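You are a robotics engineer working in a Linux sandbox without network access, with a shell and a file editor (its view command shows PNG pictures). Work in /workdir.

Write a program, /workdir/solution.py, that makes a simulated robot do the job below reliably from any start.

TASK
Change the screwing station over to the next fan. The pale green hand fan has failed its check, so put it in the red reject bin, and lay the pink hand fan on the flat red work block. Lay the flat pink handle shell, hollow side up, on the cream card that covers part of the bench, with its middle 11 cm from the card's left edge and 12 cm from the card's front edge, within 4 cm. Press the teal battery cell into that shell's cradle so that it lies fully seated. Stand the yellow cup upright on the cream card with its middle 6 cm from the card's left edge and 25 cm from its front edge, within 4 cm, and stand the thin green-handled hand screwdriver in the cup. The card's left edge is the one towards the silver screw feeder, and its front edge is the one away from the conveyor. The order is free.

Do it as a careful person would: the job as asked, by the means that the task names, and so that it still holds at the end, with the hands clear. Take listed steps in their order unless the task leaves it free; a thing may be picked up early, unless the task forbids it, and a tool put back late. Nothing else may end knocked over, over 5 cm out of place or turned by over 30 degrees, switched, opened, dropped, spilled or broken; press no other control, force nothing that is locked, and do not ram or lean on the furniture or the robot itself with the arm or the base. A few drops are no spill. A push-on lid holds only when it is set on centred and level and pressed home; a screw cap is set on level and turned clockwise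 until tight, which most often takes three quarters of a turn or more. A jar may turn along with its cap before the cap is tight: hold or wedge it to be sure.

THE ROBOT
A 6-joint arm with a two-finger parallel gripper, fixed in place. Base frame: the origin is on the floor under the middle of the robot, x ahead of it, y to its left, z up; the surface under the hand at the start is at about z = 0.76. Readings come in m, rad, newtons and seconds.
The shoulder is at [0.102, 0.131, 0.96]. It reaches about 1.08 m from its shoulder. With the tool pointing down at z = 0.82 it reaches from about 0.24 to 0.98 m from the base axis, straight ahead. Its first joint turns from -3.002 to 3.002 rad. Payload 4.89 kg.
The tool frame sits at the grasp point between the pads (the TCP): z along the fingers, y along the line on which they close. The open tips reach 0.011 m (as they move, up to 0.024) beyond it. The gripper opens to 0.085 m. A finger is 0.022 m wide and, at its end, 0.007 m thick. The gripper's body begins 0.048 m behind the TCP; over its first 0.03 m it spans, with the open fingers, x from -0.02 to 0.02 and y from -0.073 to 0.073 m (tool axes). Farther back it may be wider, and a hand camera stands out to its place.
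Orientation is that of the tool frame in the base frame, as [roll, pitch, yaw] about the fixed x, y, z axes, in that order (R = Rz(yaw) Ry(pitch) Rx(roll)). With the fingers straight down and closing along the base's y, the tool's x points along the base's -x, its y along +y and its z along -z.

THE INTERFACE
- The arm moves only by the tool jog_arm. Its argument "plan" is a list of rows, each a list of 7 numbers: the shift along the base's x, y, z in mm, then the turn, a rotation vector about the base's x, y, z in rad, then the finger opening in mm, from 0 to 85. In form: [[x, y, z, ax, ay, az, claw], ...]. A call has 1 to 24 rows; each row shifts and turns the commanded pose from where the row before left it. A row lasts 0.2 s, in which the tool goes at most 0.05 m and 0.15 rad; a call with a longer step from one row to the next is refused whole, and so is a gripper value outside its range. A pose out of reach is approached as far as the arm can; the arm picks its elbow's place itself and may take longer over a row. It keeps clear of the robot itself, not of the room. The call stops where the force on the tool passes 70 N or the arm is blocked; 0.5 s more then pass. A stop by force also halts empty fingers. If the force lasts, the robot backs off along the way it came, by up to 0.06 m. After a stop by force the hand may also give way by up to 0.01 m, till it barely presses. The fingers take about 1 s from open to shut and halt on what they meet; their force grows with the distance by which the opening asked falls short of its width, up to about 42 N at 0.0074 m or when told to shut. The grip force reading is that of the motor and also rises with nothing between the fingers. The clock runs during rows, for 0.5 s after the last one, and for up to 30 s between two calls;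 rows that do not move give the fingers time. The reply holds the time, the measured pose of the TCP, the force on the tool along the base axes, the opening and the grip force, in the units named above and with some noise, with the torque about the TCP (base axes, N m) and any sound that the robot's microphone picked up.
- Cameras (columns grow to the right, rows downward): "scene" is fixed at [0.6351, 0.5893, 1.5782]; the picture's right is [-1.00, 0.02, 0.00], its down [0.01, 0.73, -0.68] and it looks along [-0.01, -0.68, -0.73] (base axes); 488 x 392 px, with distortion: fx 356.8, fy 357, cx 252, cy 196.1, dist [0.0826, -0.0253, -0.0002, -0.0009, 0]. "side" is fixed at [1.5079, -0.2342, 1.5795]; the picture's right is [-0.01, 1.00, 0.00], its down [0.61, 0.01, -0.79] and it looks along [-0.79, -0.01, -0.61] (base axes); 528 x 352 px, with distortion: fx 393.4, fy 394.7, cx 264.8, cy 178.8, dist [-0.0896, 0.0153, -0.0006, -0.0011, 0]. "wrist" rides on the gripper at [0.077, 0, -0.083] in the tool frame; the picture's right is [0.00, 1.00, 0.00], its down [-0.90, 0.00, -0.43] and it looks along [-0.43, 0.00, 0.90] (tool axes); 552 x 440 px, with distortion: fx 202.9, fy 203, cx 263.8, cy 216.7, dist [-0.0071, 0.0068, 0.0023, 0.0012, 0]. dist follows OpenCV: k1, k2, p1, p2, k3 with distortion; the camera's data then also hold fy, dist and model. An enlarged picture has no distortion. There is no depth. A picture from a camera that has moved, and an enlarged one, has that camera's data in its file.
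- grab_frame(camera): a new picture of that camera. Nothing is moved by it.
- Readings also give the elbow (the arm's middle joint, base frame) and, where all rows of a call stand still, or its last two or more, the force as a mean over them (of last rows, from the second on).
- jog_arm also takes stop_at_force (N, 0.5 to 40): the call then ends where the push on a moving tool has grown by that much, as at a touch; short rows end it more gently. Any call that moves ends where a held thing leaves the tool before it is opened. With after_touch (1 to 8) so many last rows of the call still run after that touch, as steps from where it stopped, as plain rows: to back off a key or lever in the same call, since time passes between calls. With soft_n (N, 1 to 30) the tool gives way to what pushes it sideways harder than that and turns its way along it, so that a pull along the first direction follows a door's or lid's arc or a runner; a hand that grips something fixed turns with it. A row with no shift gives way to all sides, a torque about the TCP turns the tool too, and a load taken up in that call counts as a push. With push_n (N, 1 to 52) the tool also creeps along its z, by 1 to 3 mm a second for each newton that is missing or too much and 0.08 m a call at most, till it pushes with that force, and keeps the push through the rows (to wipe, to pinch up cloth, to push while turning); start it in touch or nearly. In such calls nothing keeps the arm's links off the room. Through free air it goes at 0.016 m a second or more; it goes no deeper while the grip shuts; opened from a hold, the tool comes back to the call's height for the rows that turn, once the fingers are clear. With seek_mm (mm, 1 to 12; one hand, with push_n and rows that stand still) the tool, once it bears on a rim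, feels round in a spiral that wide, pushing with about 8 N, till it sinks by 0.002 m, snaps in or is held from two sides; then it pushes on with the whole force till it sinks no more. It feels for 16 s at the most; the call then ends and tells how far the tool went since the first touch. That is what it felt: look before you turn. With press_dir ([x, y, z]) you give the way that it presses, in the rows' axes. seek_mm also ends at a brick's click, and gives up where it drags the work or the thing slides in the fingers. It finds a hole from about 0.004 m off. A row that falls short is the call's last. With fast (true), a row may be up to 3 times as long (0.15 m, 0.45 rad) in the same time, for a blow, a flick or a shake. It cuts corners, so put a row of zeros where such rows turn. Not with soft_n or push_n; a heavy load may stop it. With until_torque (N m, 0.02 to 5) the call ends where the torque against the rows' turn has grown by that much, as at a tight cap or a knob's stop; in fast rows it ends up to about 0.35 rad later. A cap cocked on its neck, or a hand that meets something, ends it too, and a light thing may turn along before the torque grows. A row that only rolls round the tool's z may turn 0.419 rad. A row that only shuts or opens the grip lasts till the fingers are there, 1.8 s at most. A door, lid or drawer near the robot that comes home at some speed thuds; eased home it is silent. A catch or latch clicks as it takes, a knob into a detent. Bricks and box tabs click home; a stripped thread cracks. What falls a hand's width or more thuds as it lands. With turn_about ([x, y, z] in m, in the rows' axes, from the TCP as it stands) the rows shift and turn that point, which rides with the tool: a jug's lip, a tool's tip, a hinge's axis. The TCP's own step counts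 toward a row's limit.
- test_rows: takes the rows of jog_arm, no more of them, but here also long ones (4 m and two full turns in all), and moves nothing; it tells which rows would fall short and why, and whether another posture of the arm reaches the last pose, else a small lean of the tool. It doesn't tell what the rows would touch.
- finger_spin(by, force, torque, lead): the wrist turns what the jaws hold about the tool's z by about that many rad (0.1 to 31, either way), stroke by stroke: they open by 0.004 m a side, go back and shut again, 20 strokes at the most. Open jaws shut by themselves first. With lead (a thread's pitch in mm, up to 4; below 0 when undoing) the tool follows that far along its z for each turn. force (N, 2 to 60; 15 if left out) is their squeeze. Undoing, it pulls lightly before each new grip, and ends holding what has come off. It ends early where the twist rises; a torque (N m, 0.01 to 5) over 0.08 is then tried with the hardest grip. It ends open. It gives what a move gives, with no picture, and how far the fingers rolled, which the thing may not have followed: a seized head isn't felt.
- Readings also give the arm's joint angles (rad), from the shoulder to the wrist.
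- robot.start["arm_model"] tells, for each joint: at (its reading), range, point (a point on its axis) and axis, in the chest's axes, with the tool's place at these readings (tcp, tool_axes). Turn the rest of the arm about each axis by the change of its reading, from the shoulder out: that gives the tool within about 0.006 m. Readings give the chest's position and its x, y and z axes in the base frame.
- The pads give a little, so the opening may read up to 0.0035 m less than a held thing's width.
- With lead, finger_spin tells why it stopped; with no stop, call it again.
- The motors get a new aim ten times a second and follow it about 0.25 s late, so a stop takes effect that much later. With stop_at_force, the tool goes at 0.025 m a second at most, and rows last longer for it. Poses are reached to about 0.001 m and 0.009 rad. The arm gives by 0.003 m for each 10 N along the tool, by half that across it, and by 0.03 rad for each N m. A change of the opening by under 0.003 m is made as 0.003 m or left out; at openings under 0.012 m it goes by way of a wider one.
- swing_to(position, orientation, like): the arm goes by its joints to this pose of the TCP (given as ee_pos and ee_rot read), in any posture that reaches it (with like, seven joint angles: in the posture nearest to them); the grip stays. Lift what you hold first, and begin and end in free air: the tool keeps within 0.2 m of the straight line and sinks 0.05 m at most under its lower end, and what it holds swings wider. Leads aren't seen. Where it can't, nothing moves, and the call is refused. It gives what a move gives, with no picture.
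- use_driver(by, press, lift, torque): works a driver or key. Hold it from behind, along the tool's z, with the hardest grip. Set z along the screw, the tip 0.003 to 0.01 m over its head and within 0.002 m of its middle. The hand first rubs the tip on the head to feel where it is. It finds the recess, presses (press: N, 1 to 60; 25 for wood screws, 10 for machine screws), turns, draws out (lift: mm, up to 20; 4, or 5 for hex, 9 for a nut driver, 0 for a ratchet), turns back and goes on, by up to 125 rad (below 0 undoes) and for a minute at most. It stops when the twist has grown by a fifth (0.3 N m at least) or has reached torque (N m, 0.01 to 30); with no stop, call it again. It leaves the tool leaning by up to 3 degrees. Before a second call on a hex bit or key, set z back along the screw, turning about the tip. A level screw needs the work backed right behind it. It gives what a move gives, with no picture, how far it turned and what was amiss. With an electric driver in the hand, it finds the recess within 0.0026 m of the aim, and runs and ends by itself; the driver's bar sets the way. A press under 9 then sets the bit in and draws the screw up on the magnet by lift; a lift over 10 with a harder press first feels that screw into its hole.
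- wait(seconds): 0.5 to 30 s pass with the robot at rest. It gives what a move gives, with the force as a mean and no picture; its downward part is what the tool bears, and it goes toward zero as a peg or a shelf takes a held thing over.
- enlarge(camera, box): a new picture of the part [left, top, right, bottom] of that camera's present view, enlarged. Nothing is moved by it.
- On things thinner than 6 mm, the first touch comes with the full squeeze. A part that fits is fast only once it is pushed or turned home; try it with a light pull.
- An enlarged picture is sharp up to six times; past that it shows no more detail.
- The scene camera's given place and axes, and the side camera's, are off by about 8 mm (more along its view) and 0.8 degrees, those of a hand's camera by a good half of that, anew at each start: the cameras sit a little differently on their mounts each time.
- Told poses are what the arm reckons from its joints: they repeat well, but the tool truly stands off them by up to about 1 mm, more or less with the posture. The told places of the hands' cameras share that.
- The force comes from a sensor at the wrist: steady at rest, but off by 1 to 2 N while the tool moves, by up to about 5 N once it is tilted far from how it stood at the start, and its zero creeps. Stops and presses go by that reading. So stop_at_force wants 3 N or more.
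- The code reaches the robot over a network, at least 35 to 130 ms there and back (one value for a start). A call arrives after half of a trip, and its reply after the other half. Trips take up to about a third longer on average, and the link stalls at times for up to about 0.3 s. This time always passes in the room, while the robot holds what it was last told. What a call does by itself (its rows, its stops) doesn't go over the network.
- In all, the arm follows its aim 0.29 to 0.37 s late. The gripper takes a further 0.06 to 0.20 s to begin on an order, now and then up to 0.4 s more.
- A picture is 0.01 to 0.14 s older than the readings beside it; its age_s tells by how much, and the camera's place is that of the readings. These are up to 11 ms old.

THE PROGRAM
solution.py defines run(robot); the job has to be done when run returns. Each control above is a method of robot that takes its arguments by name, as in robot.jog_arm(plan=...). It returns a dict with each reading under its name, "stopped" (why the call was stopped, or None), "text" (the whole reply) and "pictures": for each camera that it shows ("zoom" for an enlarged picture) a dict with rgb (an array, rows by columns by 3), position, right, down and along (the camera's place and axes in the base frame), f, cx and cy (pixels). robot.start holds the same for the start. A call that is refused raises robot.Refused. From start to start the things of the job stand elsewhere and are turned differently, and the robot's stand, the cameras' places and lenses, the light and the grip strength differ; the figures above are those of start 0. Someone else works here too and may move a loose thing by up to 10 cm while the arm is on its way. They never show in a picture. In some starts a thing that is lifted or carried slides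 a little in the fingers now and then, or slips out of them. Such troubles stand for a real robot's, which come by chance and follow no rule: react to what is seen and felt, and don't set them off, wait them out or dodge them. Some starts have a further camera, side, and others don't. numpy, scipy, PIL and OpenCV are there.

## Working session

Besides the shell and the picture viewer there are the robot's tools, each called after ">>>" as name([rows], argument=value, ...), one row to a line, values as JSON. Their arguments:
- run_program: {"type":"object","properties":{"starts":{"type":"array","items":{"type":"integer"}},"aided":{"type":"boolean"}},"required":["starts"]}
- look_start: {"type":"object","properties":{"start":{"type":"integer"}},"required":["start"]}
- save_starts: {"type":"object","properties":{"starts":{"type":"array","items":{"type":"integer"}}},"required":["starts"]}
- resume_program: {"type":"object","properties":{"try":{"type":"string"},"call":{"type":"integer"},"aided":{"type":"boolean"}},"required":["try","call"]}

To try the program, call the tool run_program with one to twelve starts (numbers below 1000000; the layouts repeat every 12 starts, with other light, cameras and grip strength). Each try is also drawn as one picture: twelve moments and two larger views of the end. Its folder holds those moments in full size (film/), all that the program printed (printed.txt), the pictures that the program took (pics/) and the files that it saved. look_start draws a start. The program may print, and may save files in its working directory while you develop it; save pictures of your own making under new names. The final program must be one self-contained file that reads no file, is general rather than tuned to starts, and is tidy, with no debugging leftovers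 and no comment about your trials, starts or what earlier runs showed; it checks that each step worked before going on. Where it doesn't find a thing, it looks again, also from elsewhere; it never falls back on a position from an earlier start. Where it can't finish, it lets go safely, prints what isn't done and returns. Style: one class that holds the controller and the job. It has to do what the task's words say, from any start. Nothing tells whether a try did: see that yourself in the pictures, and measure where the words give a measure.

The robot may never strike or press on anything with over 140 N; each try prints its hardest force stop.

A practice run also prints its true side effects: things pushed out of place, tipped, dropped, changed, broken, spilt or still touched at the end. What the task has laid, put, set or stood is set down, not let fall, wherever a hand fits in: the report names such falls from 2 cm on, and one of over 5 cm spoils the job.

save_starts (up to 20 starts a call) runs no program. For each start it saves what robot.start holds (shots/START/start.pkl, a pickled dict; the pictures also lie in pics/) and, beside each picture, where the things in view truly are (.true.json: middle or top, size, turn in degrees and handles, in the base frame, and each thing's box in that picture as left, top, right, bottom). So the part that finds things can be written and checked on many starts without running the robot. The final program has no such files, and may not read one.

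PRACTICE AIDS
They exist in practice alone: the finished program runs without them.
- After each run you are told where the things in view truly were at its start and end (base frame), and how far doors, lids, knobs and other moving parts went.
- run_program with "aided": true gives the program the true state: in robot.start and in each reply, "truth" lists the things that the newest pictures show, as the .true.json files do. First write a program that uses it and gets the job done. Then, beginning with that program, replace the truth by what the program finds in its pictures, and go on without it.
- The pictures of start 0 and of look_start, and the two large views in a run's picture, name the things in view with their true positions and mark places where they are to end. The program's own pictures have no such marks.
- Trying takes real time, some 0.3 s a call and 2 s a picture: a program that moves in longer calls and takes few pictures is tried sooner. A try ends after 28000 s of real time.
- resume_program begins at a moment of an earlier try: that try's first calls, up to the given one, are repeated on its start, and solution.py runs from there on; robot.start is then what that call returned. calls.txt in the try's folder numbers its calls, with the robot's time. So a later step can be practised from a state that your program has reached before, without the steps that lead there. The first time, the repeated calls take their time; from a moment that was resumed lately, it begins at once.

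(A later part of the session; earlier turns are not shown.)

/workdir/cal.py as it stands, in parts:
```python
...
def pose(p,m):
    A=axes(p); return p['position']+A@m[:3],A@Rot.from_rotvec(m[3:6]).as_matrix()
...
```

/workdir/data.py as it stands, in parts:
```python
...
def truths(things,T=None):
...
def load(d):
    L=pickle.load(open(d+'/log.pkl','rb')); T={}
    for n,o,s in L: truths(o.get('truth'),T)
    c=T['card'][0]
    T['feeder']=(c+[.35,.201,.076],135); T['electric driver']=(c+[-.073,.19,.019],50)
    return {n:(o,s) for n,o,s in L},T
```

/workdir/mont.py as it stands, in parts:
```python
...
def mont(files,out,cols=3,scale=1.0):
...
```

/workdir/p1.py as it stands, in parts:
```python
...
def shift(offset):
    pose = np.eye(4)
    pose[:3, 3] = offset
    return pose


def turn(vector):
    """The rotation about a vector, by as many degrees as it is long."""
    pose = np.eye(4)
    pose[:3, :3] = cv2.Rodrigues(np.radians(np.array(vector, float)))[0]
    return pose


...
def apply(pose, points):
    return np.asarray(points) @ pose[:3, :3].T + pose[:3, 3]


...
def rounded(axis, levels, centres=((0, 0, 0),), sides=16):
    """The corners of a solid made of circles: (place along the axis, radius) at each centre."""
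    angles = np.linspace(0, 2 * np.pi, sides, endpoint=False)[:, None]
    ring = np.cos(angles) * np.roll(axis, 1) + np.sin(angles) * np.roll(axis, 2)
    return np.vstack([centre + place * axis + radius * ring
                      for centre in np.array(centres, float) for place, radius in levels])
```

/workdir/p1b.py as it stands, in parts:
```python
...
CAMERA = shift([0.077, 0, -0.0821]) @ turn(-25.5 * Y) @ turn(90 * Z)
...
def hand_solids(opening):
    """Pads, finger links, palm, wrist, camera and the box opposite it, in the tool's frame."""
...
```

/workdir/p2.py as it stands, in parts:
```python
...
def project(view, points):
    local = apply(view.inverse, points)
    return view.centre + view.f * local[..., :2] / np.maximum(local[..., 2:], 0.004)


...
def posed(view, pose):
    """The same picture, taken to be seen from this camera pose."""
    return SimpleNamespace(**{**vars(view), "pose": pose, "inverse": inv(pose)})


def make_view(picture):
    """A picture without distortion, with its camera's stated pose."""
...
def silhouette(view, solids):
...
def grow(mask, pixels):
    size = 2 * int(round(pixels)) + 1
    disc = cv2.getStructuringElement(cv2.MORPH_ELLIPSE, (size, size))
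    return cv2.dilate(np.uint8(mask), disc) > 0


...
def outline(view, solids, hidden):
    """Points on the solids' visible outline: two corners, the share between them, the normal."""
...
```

```bash
cd /workdir && cat devbase.py e5.py data.py col.py fing.py vlog.py vmulti.py; nproc; free -g
```

```text
import numpy as np, pickle, time
from scipy.spatial.transform import Rotation as Rot
def down(yaw,pitch=0):
    "yaw deg: heading of tool -x; pitch>0 leans fingers towards the heading"
    return (Rot.from_euler('z',yaw,degrees=True)*Rot.from_euler('y',-pitch,degrees=True)*Rot.from_euler('xyz',[np.pi,0,np.pi])).as_matrix()
class C:
    def __init__(s,r):
        s.r=r; s.o=r.start; s.g=85; s.log=[]; s.truth=r.start.get('truth')
    def pose(s): return np.array(s.o['ee_pos']),Rot.from_euler('xyz',s.o['ee_rot']).as_matrix()
    def rep(s,tag):
        o=s.o
        extra={k:v for k,v in o.items() if k not in('text','pictures','truth','time_s','ee_pos','ee_rot','wrist_force','ft_torque','grip_width','grip_force','joint angles','elbow','chest position','chest axes','stopped',"joints allow a turn about the tool's z of")}
        print(tag,o['time_s'],o['stopped'],o['ee_pos'],o['ee_rot'],'F',o['wrist_force'],o['ft_torque'],'g',o['grip_width'],o['grip_force'],extra)
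    def move(s,p,R=None,g=None,step=.045,**k):
        if g is not None: s.g=g
        p0,R0=s.pose()
        if R is None: R=R0
        d=np.array(p)-p0; w=Rot.from_matrix(R@R0.T).as_rotvec()
        n=max(1,int(np.ceil(max(np.linalg.norm(d)/step,np.linalg.norm(w)/.14))))
        rows=[[*(d/n*1000).tolist(),*(w/n).tolist(),s.g]]*n
        for i in range(0,n,24):
            s.o=s.r.jog_arm(plan=rows[i:i+24],**k)
            s.rep('jog')
            if s.o['stopped']: break
    def rel(s,d,**k): s.move(s.pose()[0]+d,**k)
    def grip(s,g,n=1):
        s.g=g; s.o=s.r.jog_arm(plan=[[0,0,0,0,0,0,g]]*n); s.rep('grip %s'%g)
    def wait(s,t=.5):
        s.o=s.r.wait(seconds=t); s.rep('wait')
    def pic(s,name,cam='wrist',box=None):
        o=s.r.grab_frame(camera=cam) if box is None else s.r.enlarge(camera=cam,box=[int(b) for b in box])
        s.log.append((name,o,s.o)); s.truth=o.get('truth')
        return o
    def zoom(s,name,cam,p,half):
        c=s.cams[cam]; d=np.array(p)-c['position']; z=d@c['along']; u=c['cx']+c['f']*(d@c['right'])/z; v=c['cy']+c['f']*(d@c['down'])/z
        h=half*c['f']/z; H,W=c['rgb'].shape[:2]
        return s.pic(name,cam,[max(0,u-h),max(0,v-h),min(W,u+h),min(H,v+h)])
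    def save(s): pickle.dump(s.log,open('log.pkl','wb'))
def U(a): return np.array([np.cos(np.radians(a)),np.sin(np.radians(a)),0])
Z=np.array([0,0,1.])
def kin(p,R):
    z=R[:,2]; W=p-.242*z-[.06,0,.96]; q1=np.arctan2(W[1],W[0])-np.arcsin(.134/np.hypot(*W[:2])); n=np.array([-np.sin(q1),np.cos(q1),0])
    a=np.cross(z,n); a/=np.linalg.norm(a); return np.linalg.norm(W-.1*a-.134*n)
def run(robot):
    c=C(robot); c.cams=dict(robot.start['pictures']); T={}
    def upd():
        for t in c.truth or []:
            k=t['name']+('T' if 'top' in t else '')
            if 'size' in t and k!='broken strip':
                q=np.array(t.get('centre',t.get('top')))
                if k in T and np.linalg.norm(q-T[k][0])>.003: print('MOVED',k,T[k],q,t['yaw'],c.o['time_s'],c.o['ee_pos'])
                T[k]=(q,t['yaw'])
    upd()
    def look(n,p,h,yaw=None,half=None,full=True):
        p=np.array(p); az=np.degrees(np.arctan2(p[1],p[0]-.06))
        if yaw is None: yaw=az
        yaw=(yaw-az+90)%180-90+az
        for lean in range(0,60,3):
            L=Rot.from_rotvec(-np.radians(lean)*U(az+90)).as_matrix(); R=L@down(yaw); t=p+L@Z*h
            if kin(t,R)<.805: break
        if c.pose()[0][2]<.93: c.rel(Z*(.95-c.pose()[0][2]))
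        if t[2]<.93: c.move([*t[:2],.95],R)
        c.move(t,R); c.wait()
        q,R=c.pose(); W=dict(c.cams['wrist']); W.update(position=q+R@[.077,0,-.083],right=R[:,1],down=R@[-.9,0,-.43],along=R@[-.43,0,.9]); c.cams['wrist']=W
        if full: c.pic(n+'w'); upd()
        if half: c.zoom(n,'wrist',p,half); upd()
    c.log.append(('start',robot.start,robot.start))
    card=T['cream card coverT'][0]
    look('card',card+U(45)*.08,.33,-45)
    look('mid',card+U(45)*.4+U(135)*.18,.33,-45,.25)
    look('fing',card+U(135)*.1,.1,-45,full=False); c.pic('fing','wrist',[140,200,390,360])
    look('mat',card+U(135)*.35+U(45)*.1,.3,-45)
    look('binfar',card+U(135)*.3+U(45)*.75,.35)
    for n,k,dy,half in [('bin','reject binT',90,.2),('green','finished hand fan',0,.13),('cup','screw cup',0,.08),('batt','battery cell',90,.09),('drv','small screwdriver',90,.11),('shell','handle shell',0,.09),('pink','screwless hand fan',0,.13)]:
        if k not in T: print('missing',k); continue
        if n in('green','pink','batt'): look(n+'hi',T[k][0],.2,None,.2,full=False)
        look(n,T[k][0],{'bin':.24,'cup':.11}.get(n,.09),T[k][1]+dy,half,full=False)
    c.pic('end','scene'); upd()
    c.save()
import pickle,glob,numpy as np
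NAMES={'finished hand fan':('green fan',0),'screwless hand fan':('pink fan',0),'handle shell':('shell',0),'battery cell':('battery',90),'screw cup':('cup',0),'small screwdriver':('screwdriver',90),'reject binT':('bin',-90),'red work blockT':('block',3),'cream card coverT':('card',0),'electric screwdriver':('electric driver',180),'screw feeder':('feeder',0)}
def truths(things,T=None):
    T={} if T is None else T
    for t in things or []:
        k=t['name']+('T' if 'top' in t else '')
        if k in NAMES:
            p=np.array(t.get('centre',t.get('top')))
            if k=='finished hand fan' and p[1]<-.7: continue
            T[NAMES[k][0]]=(p,t['yaw']+NAMES[k][1])
    return T
def load(d):
    L=pickle.load(open(d+'/log.pkl','rb')); T={}
    for n,o,s in L: truths(o.get('truth'),T)
    c=T['card'][0]
    T['feeder']=(c+[.35,.201,.076],135); T['electric driver']=(c+[-.073,.19,.019],50)
    return {n:(o,s) for n,o,s in L},T
exec(open('p1.py').read()+open('p1b.py').read()+open('p2.py').read())
from data import *
from mont import mont
ref=pickle.load(open('ref.pkl','rb'))
S={'green fan':[apply(shift(.03*Z),s) for s in fan_solids(0)],'pink fan':[apply(about(np.array([-.0565,0,0]),-3.6*Y),s) for s in fan_solids(40)],'shell':shell_solids(),'battery':battery_solids(),'cup':cup_solids(),'screwdriver':screwdriver_solids()[:1],'bin':bin_solids(),'block':block_solids(),'electric driver':[box([-.09,.07],[-.01,.01],[.01,.03])],'feeder':[box([-.08,.08],[-.05,.05],[0,.09])]}
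acc={k:[] for k in [*S,'rest']}
for d in sorted(ref):
    L,T=load(d); x=ref[d][3]
    card=np.median(L['fing'][0]['pictures']['zoom']['rgb'][:150].reshape(-1,3),0); 
    print(d,card,np.round(np.log(card/card[1]),3),end=' ')
    per={k:[] for k in acc}
    for n,(o,s) in L.items():
        if n in('start','end','fing'): continue
        v=make_view(list(o['pictures'].values())[0]); tool=v.pose@inv(CAMERA); v=posed(v,v.pose@shift(x[:3])@turn(x[3:]))
        hid=grow(silhouette(v,[apply(tool,h) for h in hand_solids(.085)]),3)
        rgb=cv2.GaussianBlur(np.float32(v.rgb),(0,0),1)*card[1]/card
        F=np.dstack([np.log((rgb[...,0]+4)/(rgb[...,1]+4)),np.log((rgb[...,2]+4)/(rgb[...,1]+4)),rgb.max(2)])
        M={k:silhouette(v,[apply(shift([*T[k][0][:2],.76])@turn(T[k][1]*Z),q) for q in S[k]]) for k in S}
        allm=sum(np.int32(grow(m,3)) for m in M.values())
        for k in S: per[k].append(F[~grow(~M[k],2)&~hid&((allm==1)|(k=='green fan'))])
        per['rest'].append(F[(allm==0)&~hid][::5])
    for k in acc: acc[k].append(np.vstack(per[k]))
    print({k[:6]:np.round(np.median(acc[k][-1],0)[:2],2).tolist() for k in('green fan','shell','battery','screwdriver','electric driver')} if 0 else ' '.join('%s %.2f %.2f'%(k[:4],*np.median(acc[k][-1],0)[:2]) for k in('green fan','shell','battery','screwdriver','electric driver')))
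acc={k:np.vstack(v) for k,v in acc.items()}
def hist(F,r):
    H=np.histogram2d(F[:,1],F[:,0],300,[[-r,r]]*2)[0][::-1]; H=np.log1p(H/H.max()*300); im=cv2.applyColorMap(np.uint8(255*H/H.max()),cv2.COLORMAP_INFERNO)
    for g in np.arange(-r,r,r/5 if r<1 else .5): q=int(round((g+r)/2/r*300)); im[q,::3]=im[::3,q]=(255,255,255) if abs(g)<1e-6 else (90,90,90)
    return im
ims=[]
for k,r in [(k,.5) for k in('green fan','pink fan','shell','feeder','block','rest')]+[(k,2) for k in('battery','screwdriver','electric driver','cup','bin','block','rest')]:
    im=hist(acc[k],r); cv2.putText(im,'%s %s'%(k,r),(4,15),0,.5,(0,255,0)); ims.append(im)
im=hist(acc['rest'][acc['rest'][:,2]>110],.5); ims.append(im)
mont(ims,'v/a.png',5)
exec(open('p1.py').read()+open('p2.py').read())
import pickle,glob
from mont import mont
ref=pickle.load(open('ref.pkl','rb'))
MOUNT=shift([.077,0,-.0821])@turn(np.degrees([-.349,-.349,1.5416]))
def pads(g,tip=.011,r=.004,th=.0065,w=.011):
    return [rounded(Y,[(s*g/2,r),(s*(g/2+th),r)],box([-w+r,w-r],[0],[tip-r,tip-.0335])) for s in(-1,1)]
def draw(im,view,solids,col=(0,255,255)):
    a,b,t,n=outline(view,solids,np.zeros_like(view.hidden)); P=project(view,np.vstack(solids)); q=P[a]*(1-t)+P[b]*t
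    for p in q: cv2.circle(im,tuple(np.int32(p*8)),5,col,-1,cv2.LINE_AA,3)
if __name__=='__main__':
  ims=[]
  for d in sorted(ref):
    L={n:(o,s) for n,o,s in pickle.load(open(d+'/log.pkl','rb'))}
    v=make_view(L['fing'][0]['pictures']['zoom']); g=L['fing'][1]['grip_width']
    m=ref[d][2]
    if d.endswith('t0'): m=np.array([-2.19,-1.46,-7.28,1.23,7.65,5.37])/1000
    v=posed(v,np.eye(4)); gray=cv2.GaussianBlur(v.rgb.mean(2),(0,0),.7); dark=gray<.58*np.median(gray)
    cam=lambda x: MOUNT@shift(x[:3])@turn(x[3:])
    build=lambda x:[apply(inv(cam(x)),p) for p in pads(g)]
    x0=np.r_[m[:3],np.degrees(m[3:])]
    x=fit_outline(v,mask_edges(dark,v.hidden),v.hidden,build,x0,[.005]*3+[.03]*3,20)
    print(d,g,np.round(x0[:3]*1000,1),np.round((x-x0)[:3]*1000,1),np.round(np.radians(x-x0)[3:]*1000,1))
    im=np.uint8(255*(v.rgb[...,::-1]/255)**.6).copy(); draw(im,v,build(x)); ims.append(im[130:])
  mont(ims[:6],'v/a.png',3)
import pickle,sys,cv2,re
from mont import mont
L=pickle.load(open(sys.argv[1]+'/log.pkl','rb'))
ims=[]
for n,o,s in L:
    if re.fullmatch(sys.argv[2],n):
        im=list(o['pictures'].values())[0]['rgb'][...,::-1].copy()
        cv2.putText(im,n,(5,20),0,.7,(0,255,255),2); ims.append(im)
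mont(ims,'v/a.png',int(sys.argv[3]),float(sys.argv[4]))
import pickle,sys,cv2,re,glob
from mont import mont
ims=[]
for d in sorted(glob.glob(sys.argv[1])):
  for n,o,s in pickle.load(open(d+'/log.pkl','rb')):
    if re.fullmatch(sys.argv[2],n):
        im=list(o['pictures'].values())[0]['rgb'][...,::-1].copy()
        cv2.putText(im,d.split('start')[1]+n,(5,25),0,1,(0,255,255),2); ims.append(im)
mont(ims,'v/a.png',int(sys.argv[3]),float(sys.argv[4]))
2
               total        used        free      shared  buff/cache   available
Mem:               3           0           3           0           0           3
Swap:              0           0           0
```

View /workdir/start0/pics/000_scene.png

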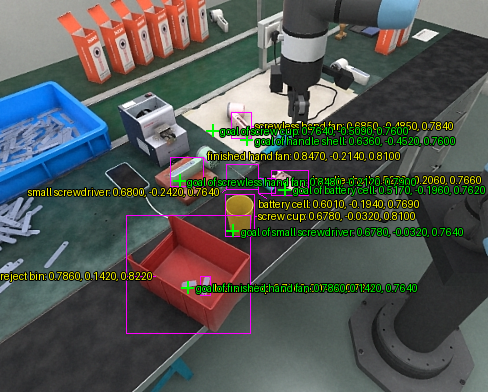

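```bash
cd /workdir && cat mont.py && python vlog.py runs/006_start0 'cardw|midw|matw|binfarw|mid|fing' 3 1 && cp v/a.png v/b.png && python vlog.py runs/006_start27 'bin|greenhi|green|cup|batthi|batt|drv|shell|pinkhi|pink' 4 .8
```

```text
import cv2,numpy as np,sys
def mont(files,out,cols=3,scale=1.0):
    ims=[cv2.imread(f) if isinstance(f,str) else f for f in files]
    ims=[cv2.resize(i,None,fx=scale,fy=scale,interpolation=cv2.INTER_CUBIC) if scale!=1 else i for i in ims]
    h=max(i.shape[0] for i in ims);w=max(i.shape[1] for i in ims)
    rows=(len(ims)+cols-1)//cols
    M=np.zeros((rows*h,cols*w,3),np.uint8)
    for k,i in enumerate(ims):
        M[k//cols*h:k//cols*h+i.shape[0],k%cols*w:k%cols*w+i.shape[1]]=i
    cv2.imwrite(out,M)
if __name__=='__main__':
    mont(sys.argv[4:],sys.argv[1],int(sys.argv[2]),float(sys.argv[3]))
```

View /workdir/v/b.png

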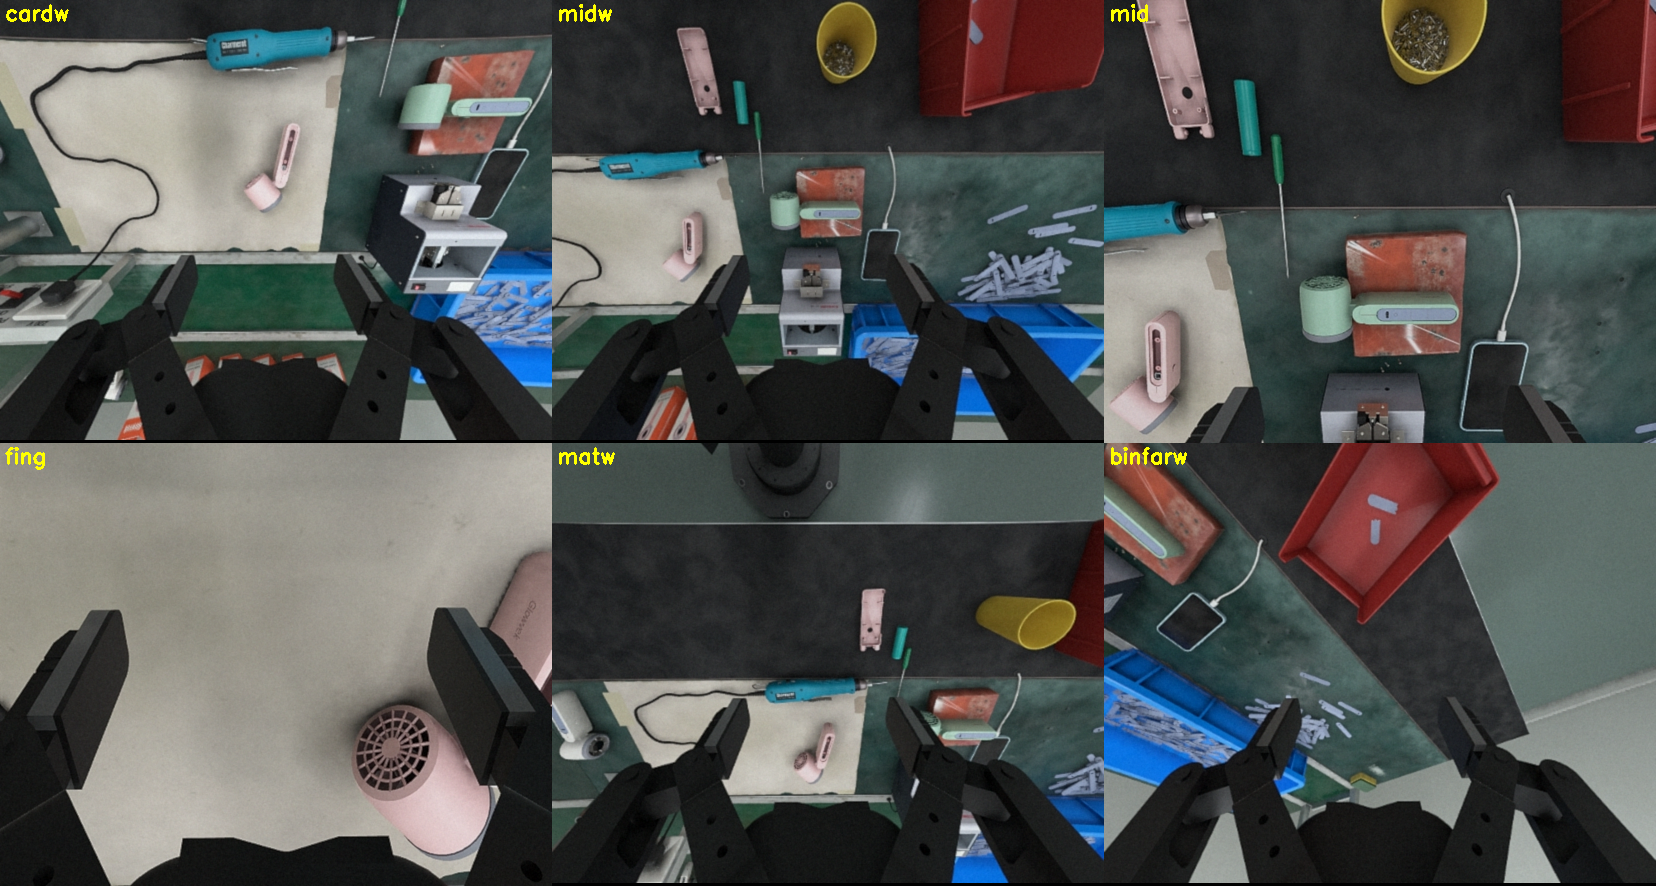

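View /workdir/v/a.png

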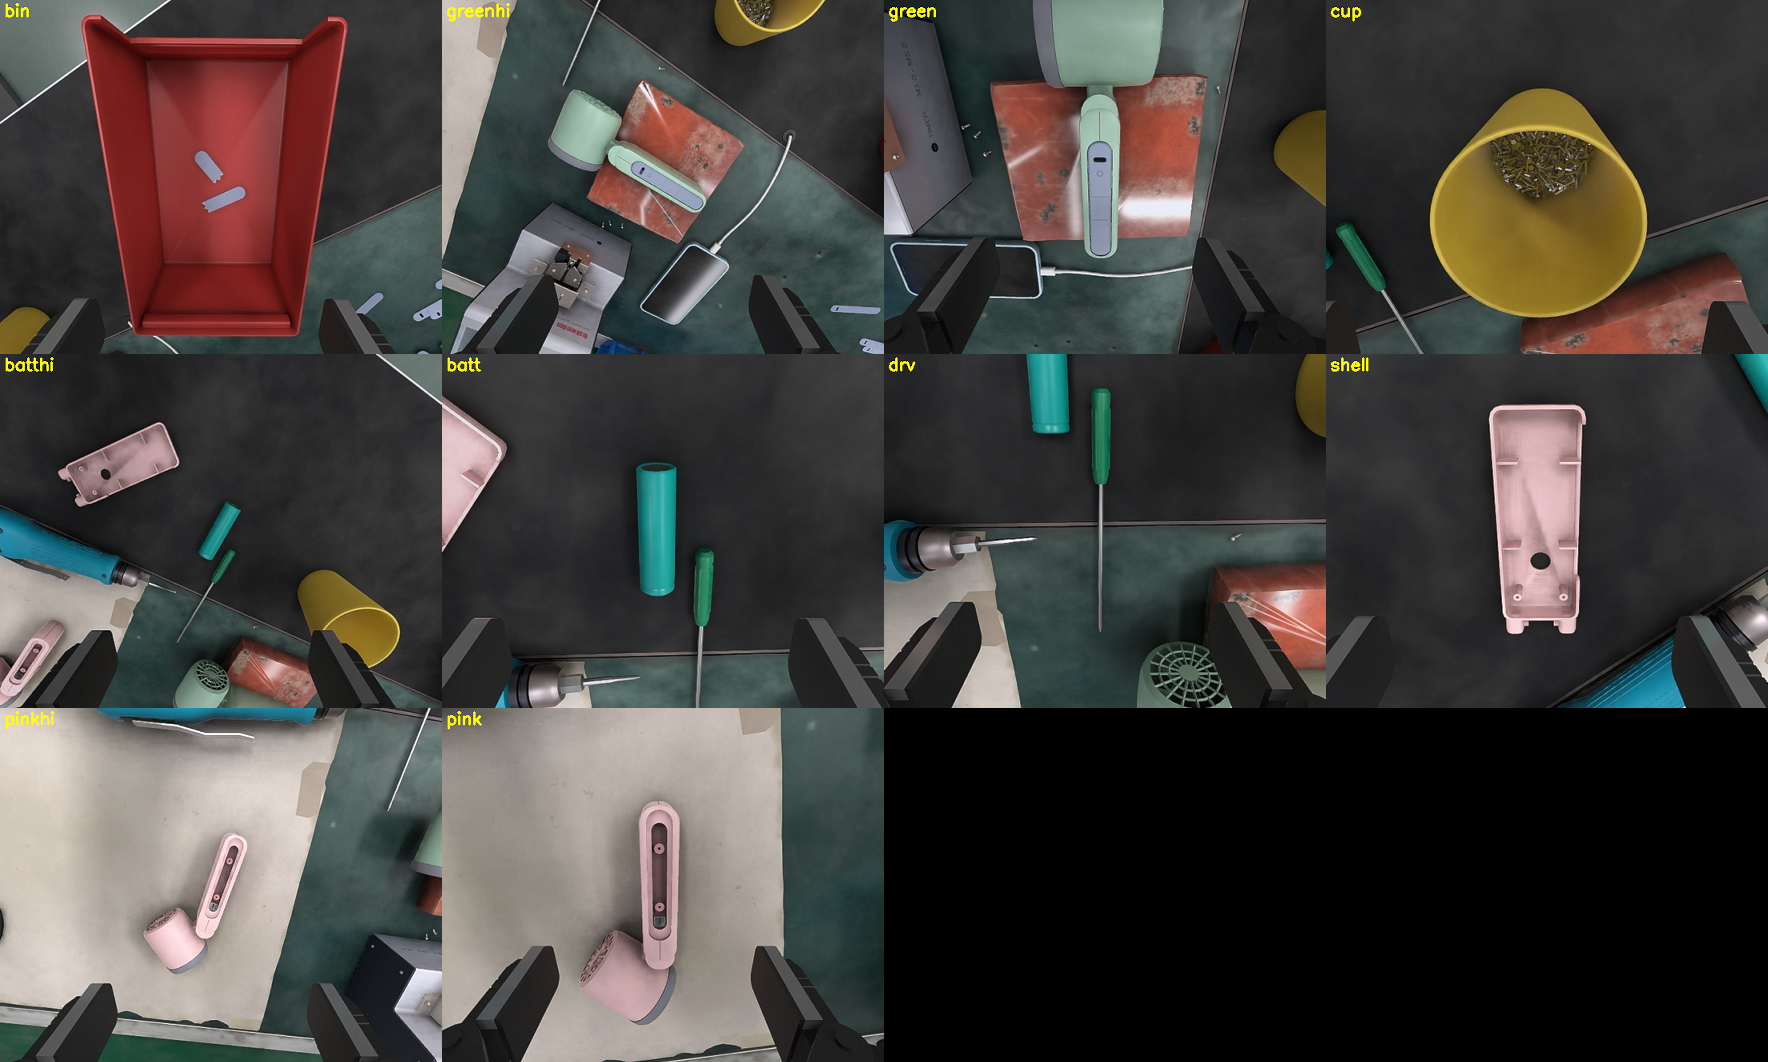

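```bash
cd /workdir && cat > lay.py <<'E'
from data import *
import json,glob
for s in range(20):
    T={}
    for f in glob.glob(f'shots/{s}/pics/*.true.json'):
        j=json.load(open(f)); truths(j if isinstance(j,list) else j['things'],T)
    c=T['card'][0]
    o=f'{s:2d} card {c[0]:.3f} {c[1]:.3f} {T["card"][1]:.0f}'
    for k in('bin','cup','shell'):
        if k in T:
            p,y=T[k]; az=np.degrees(np.arctan2(p[1],p[0]-.06)); o+=f' | {k} {p[0]:.3f} {p[1]:.3f} rho {np.hypot(p[0]-.06,p[1]):.3f} rel {(y-az+180)%360-180:4.0f}'
    print(o)
E
python lay.py; python - <<'E'
import sys; sys.path.insert(0,'/workdir')
from mont import mont
mont([f'/workdir/shots/{s}/pics/000_scene.png' for s in range(20)],'/workdir/v/a.png',5,.7)
E
```

```text
 0 card 0.615 -0.587 -135 | bin 0.786 0.142 rho 0.740 rel  -43 | cup 0.678 -0.032 rho 0.619 rel   31 | shell 0.528 -0.206 rho 0.511 rel  -18
 1 card 0.615 -0.587 -135 | bin 0.947 0.106 rho 0.893 rel -123 | cup 0.699 -0.043 rho 0.640 rel  -64 | shell 0.451 -0.104 rho 0.405 rel   59
 2 card 0.651 -0.622 -135 | bin 1.008 0.243 rho 0.979 rel  129 | cup 0.733 -0.120 rho 0.684 rel   80 | shell 0.452 -0.406 rho 0.564 rel -142
 3 card 0.580 -0.552 -135 | bin 0.877 0.218 rho 0.846 rel   91 | cup 0.678 -0.060 rho 0.621 rel  120 | shell 0.473 -0.234 rho 0.475 rel  -57
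 4 card 0.615 -0.587 -135 | bin 0.885 0.148 rho 0.838 rel  -24 | cup 0.722 -0.100 rho 0.670 rel   49 | shell 0.423 -0.219 rho 0.424 rel  -76
 5 card 0.615 -0.587 -135 | bin 0.970 0.249 rho 0.943 rel  -46 | cup 0.729 -0.088 rho 0.675 rel   89 | shell 0.357 -0.242 rho 0.383 rel -141
 6 card 0.615 -0.587 -135 | bin 1.018 0.202 rho 0.979 rel   25 | cup 0.670 -0.057 rho 0.613 rel  -66 | shell 0.319 -0.327 rho 0.417 rel  134
 7 card 0.580 -0.551 -135 | bin 0.922 0.176 rho 0.880 rel  -18 | cup 0.636 -0.004 rho 0.576 rel  -89 | shell 0.366 -0.383 rho 0.490 rel   87
 8 card 0.580 -0.551 -135 | bin 0.892 0.271 rho 0.875 rel -119 | cup 0.679 -0.030 rho 0.620 rel  159 | shell 0.474 -0.176 rho 0.450 rel  126
 9 card 0.580 -0.551 -135 | bin 0.967 0.178 rho 0.924 rel  -31 | cup 0.710 -0.048 rho 0.652 rel  -56 | shell 0.442 -0.095 rho 0.394 rel  154
10 card 0.615 -0.657 -135 | bin 1.015 0.074 rho 0.958 rel -172 | cup 0.711 -0.127 rho 0.663 rel   67 | shell 0.542 -0.318 rho 0.577 rel  106
11 card 0.651 -0.551 -135 | cup 0.745 -0.035 rho 0.686 rel    2 | shell 0.551 -0.061 rho 0.495 rel  101
12 card 0.615 -0.587 -135 | bin 0.786 0.142 rho 0.740 rel  -43 | cup 0.678 -0.032 rho 0.619 rel   31 | shell 0.528 -0.206 rho 0.511 rel  -18
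13 card 0.615 -0.587 -135 | bin 0.947 0.106 rho 0.893 rel -123 | cup 0.699 -0.043 rho 0.640 rel  -64 | shell 0.451 -0.104 rho 0.405 rel   59
14 card 0.651 -0.622 -135 | bin 1.008 0.243 rho 0.979 rel  129 | cup 0.733 -0.120 rho 0.684 rel   80 | shell 0.452 -0.406 rho 0.564 rel -142
15 card 0.580 -0.551 -135 | bin 0.877 0.218 rho 0.846 rel   91 | cup 0.678 -0.060 rho 0.621 rel  120 | shell 0.473 -0.234 rho 0.475 rel  -57
16 card 0.615 -0.587 -135 | bin 0.885 0.148 rho 0.838 rel  -24 | cup 0.722 -0.100 rho 0.670 rel   49 | shell 0.423 -0.219 rho 0.424 rel  -76
17 card 0.615 -0.587 -135 | bin 0.970 0.249 rho 0.943 rel  -46 | cup 0.729 -0.088 rho 0.675 rel   89 | shell 0.357 -0.242 rho 0.383 rel -141
18 card 0.615 -0.587 -135 | bin 1.018 0.202 rho 0.979 rel   25 | cup 0.670 -0.057 rho 0.613 rel  -66 | shell 0.319 -0.327 rho 0.417 rel  134
19 card 0.580 -0.551 -135 | bin 0.922 0.176 rho 0.880 rel  -18 | cup 0.636 -0.004 rho 0.576 rel  -89 | shell 0.366 -0.383 rho 0.490 rel   87
```

View /workdir/v/a.png

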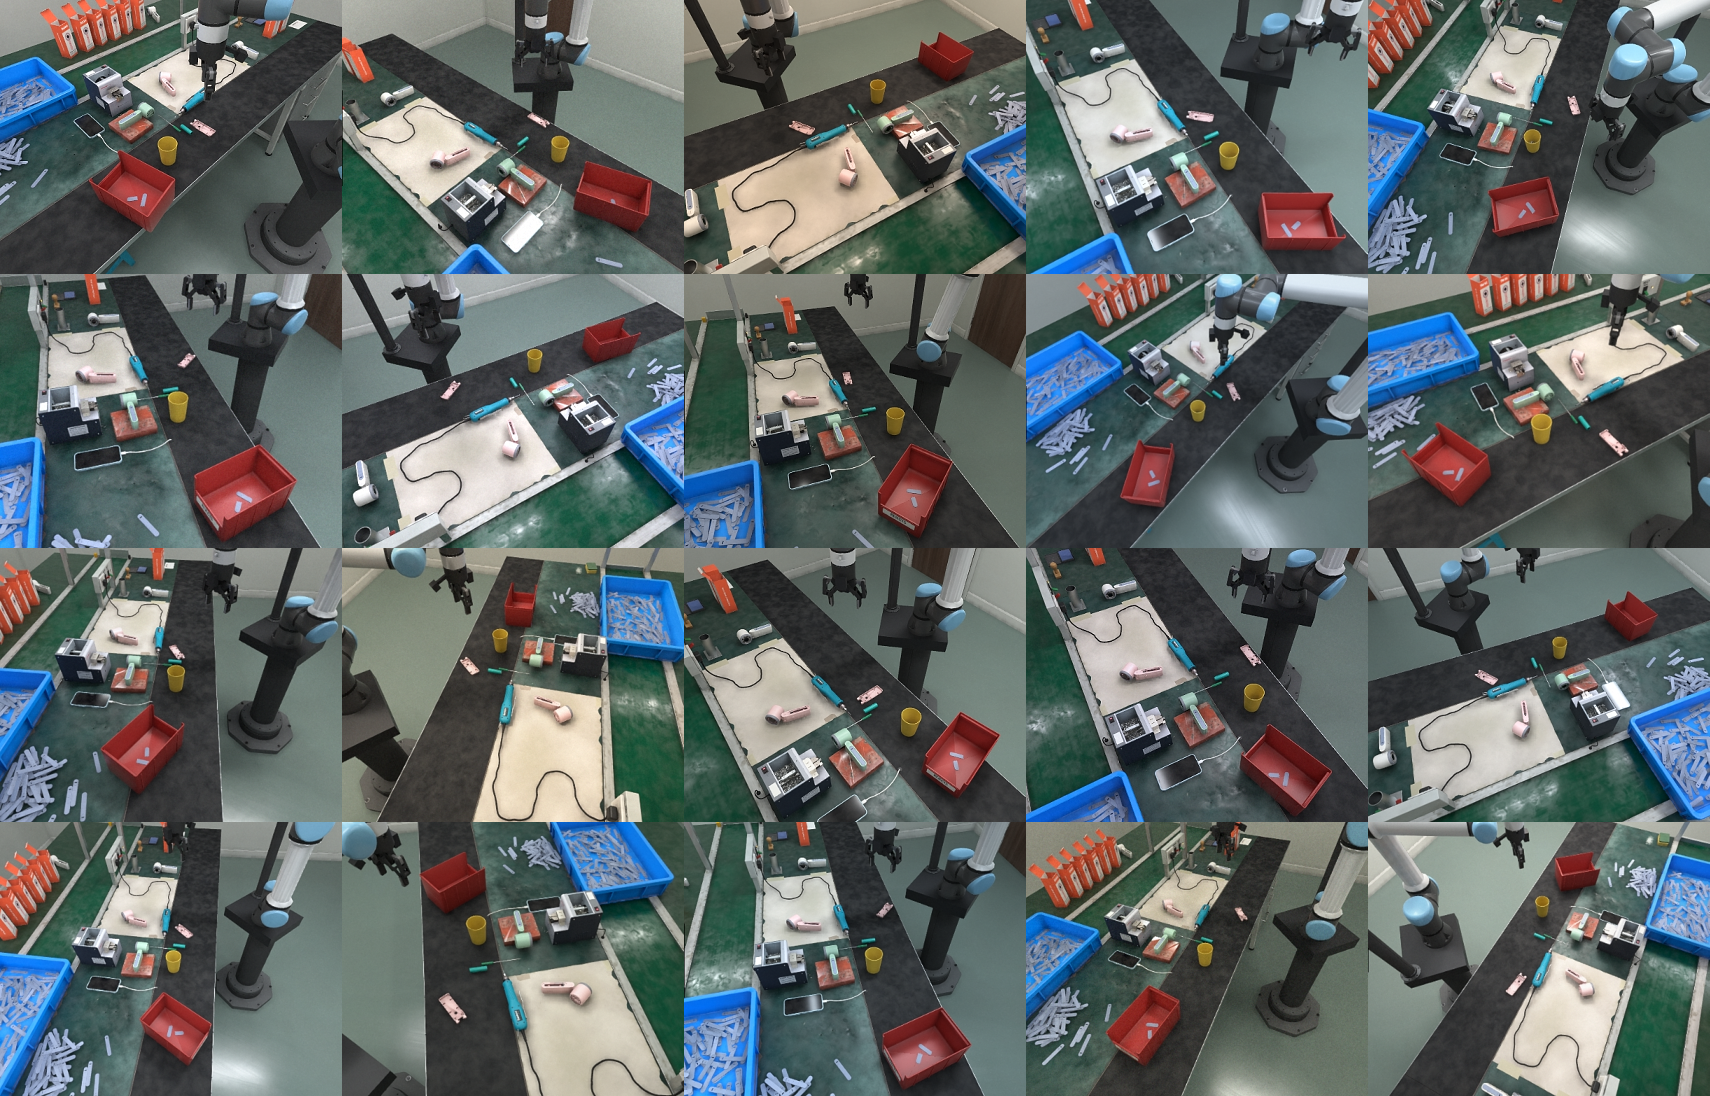

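```bash
cd /workdir && cat > p3.py <<'E'


# ---------------------------------------------------------------- colours
# Ranges of log(red / green) and log(blue / green), with the card as white, and a least brightness.

COLOURS = {
    "cream": ((-0.06, 0.07), (-0.09, 0.05), 70),
    "belt green": ((-3, -0.4), (-1, -0.12), 20),
    "silver": ((-0.4, 0.02), (0.09, 0.6), 8),
    "pale green": ((-0.36, -0.07), (-0.16, 0.0), 45),
    "pink": ((0.055, 0.45), (0.0, 0.2), 45),
    "teal": ((-5, -0.62), (-0.09, 0.13), 40),
    "green": ((-5, -0.45), (-0.7, -0.12), 20),
    "blue": ((-5, -0.6), (0.14, 0.45), 30),
    "yellow": ((0, 0.45), (-4, -0.35), 30),
    "red": ((0.45, 4), (-0.06, 0.3), 20),
    "brick red": ((0.12, 1.1), (-0.35, 0.02), 20),
}


def coloured(view, white, colour):
    smooth = cv2.GaussianBlur(np.float32(view.rgb), (0, 0), 0.8) * np.float32(white[1] / white)
    red, green, blue = np.log(cv2.split(smooth + 4))
    (a, b), (c, d), least = COLOURS[colour]
    mask = (red - green > a) & (red - green < b) & (blue - green > c) & (blue - green < d)
    return (cv2.medianBlur(np.uint8(mask & (smooth.max(2) > least)), 3) > 0) & ~view.hidden
E
cat > dev.py <<'E'
import os
exec(''.join(open(f).read() for f in ['p1.py','p1b.py','p2.py','p3.py','p4.py'] if os.path.exists(f)))
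from data import *
from mont import mont
ref=pickle.load(open('ref.pkl','rb'))
def views(d):
    L,T=load(d); x=ref[d][3]
    white=np.median(L['fing'][0]['pictures']['zoom']['rgb'][:150].reshape(-1,3),0); V={}
    for n,(o,s) in L.items():
        if n in('start','end'): continue
        v=make_view(list(o['pictures'].values())[0]); tool=v.pose@inv(CAMERA); v=posed(v,v.pose@shift(x[:3])@turn(x[3:]))
        v.hidden=grow(silhouette(v,[apply(tool,h) for h in hand_solids(.085)[:-1]]),3); V[n]=v
    return V,T,white
def draw(im,view,solids,col=(0,255,255)):
    a,b,t,n=outline(view,solids,np.zeros_like(view.hidden)); P=project(view,np.vstack(solids)); q=P[a]*(1-t)+P[b]*t
    for p in q: cv2.circle(im,tuple(np.int32(p*8)),5,col,-1,cv2.LINE_AA,3)
E
cat > t1.py <<'E'
from dev import *
import sys
PAL={"cream":(200,230,230),"belt green":(0,90,0),"silver":(150,110,110),"pale green":(130,255,130),"pink":(255,0,255),"teal":(255,255,0),"green":(0,200,0),"blue":(255,80,0),"yellow":(0,255,255),"red":(0,0,255),"brick red":(0,128,255)}
ims=[]
for s in sys.argv[1].split(','):
    V,T,w=views('runs/006_start'+s)
    for n in sys.argv[2].split(','):
        v=V[n]; im=v.rgb[...,::-1]//2
        for c in COLOURS: im[coloured(v,w,c)]=PAL[c]
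        ims.append(im)
mont(ims,'v/a.png',len(sys.argv[2].split(',')),float(sys.argv[3]))
E
python t1.py 0,26,29,33 cardw,midw,green,pink,batthi .65
```

```text
(no output)
```

View /workdir/v/a.png

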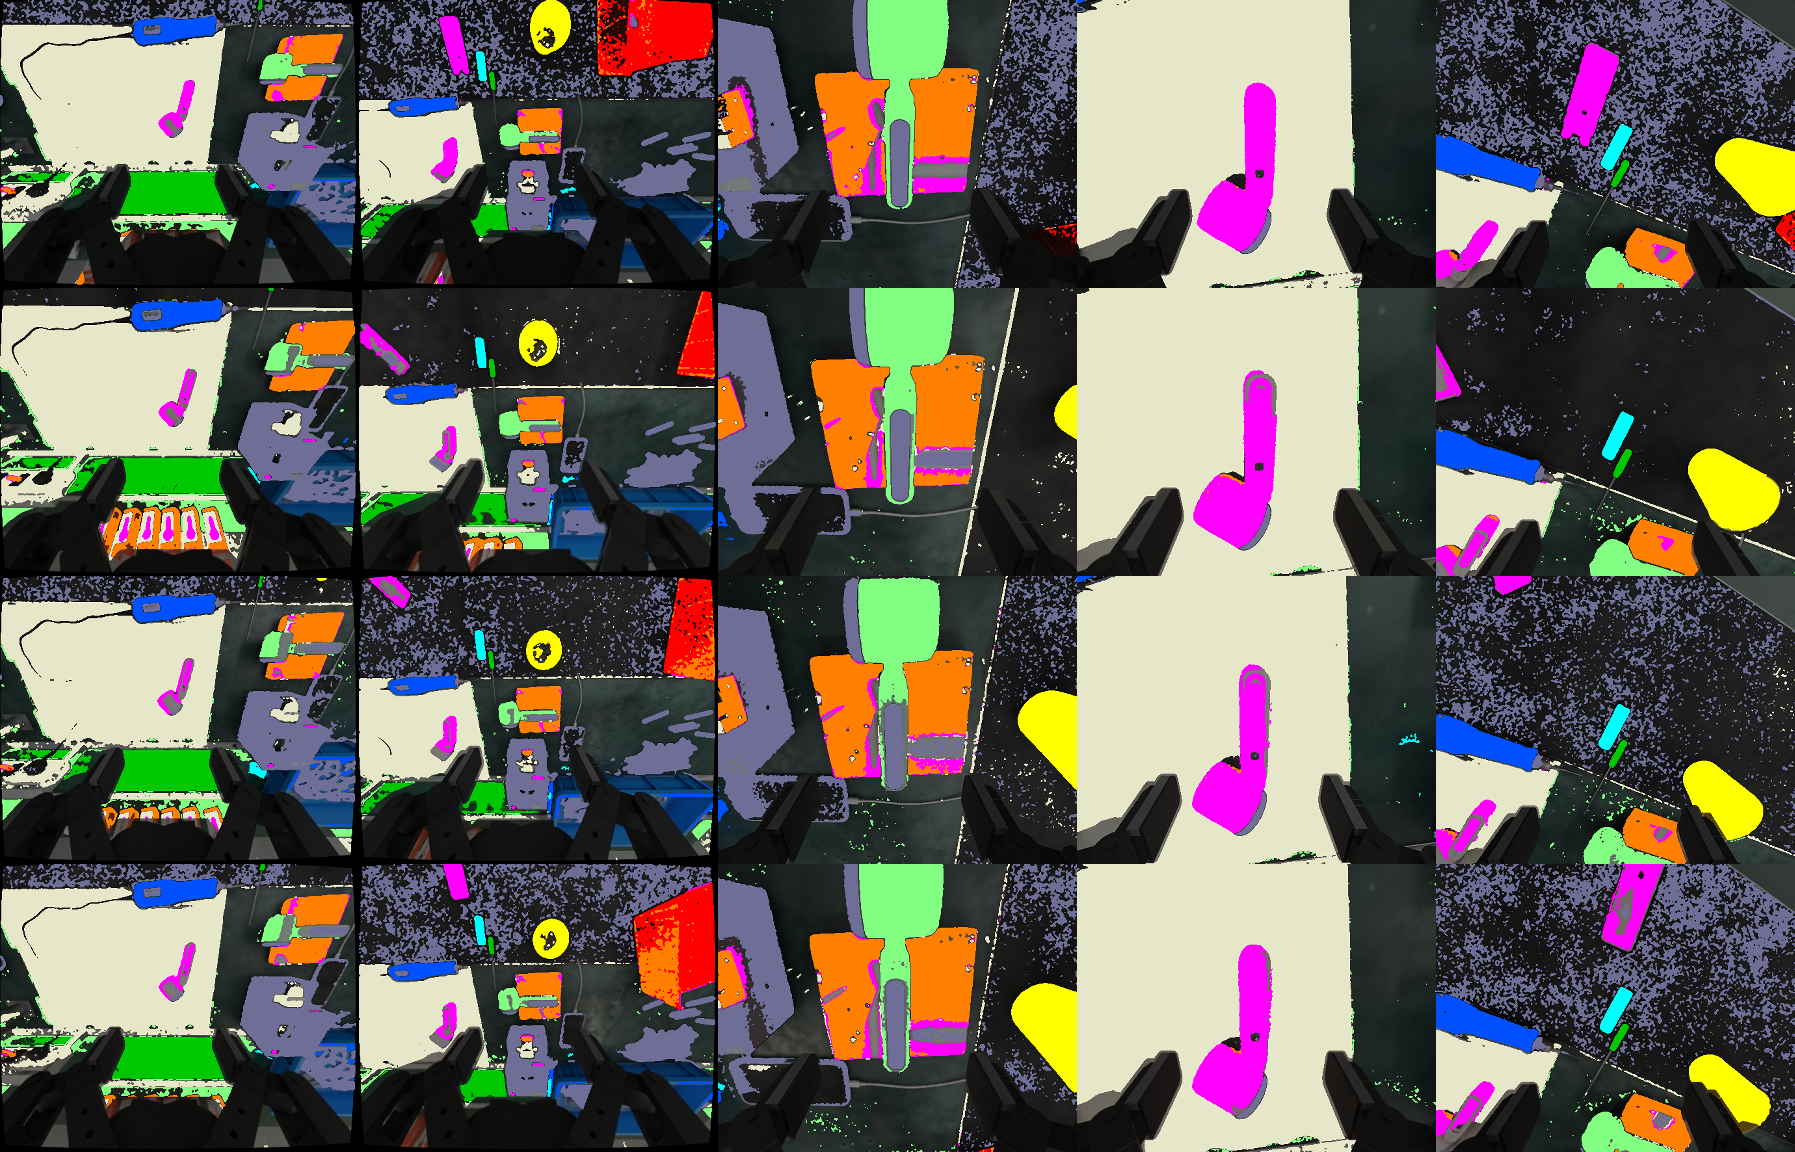

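```bash
cd /workdir && python - <<'E'
from dev import *
V,T,w=views('runs/006_start29')
ims=[]
def feeder_solids():
    return [box([-0.09, 0.09], [-0.06, 0.06], [0, 0.1]), box([-0.09, 0.0], [-0.06, 0.06], [0, 0.155])]
def electric_driver_solids():
    return [rounded(X, [(-0.085, 0.018), (-0.02, 0.021), (0.085, 0.016)], [0.02 * Z], 8),
            rounded(X, [(0.085, 0.014), (0.115, 0.011), (0.165, 0.002)], [0.018 * Z], 8)]
for n in['cardw','midw','greenhi','batthi','matw','drv']:
    v=V[n]; im=v.rgb[...,::-1].copy()
    P=lambda k,dx=0:shift([*T[k][0][:2],.76])@turn(T[k][1]*Z)@shift(dx*X)
    draw(im,v,[apply(P('feeder'),s) for s in feeder_solids()])
    draw(im,v,[apply(P('electric driver',-.01),s) for s in electric_driver_solids()])
    ims.append(im)
mont(ims,'v/a.png',3,1.1)
E
```

```text
(no output)
```

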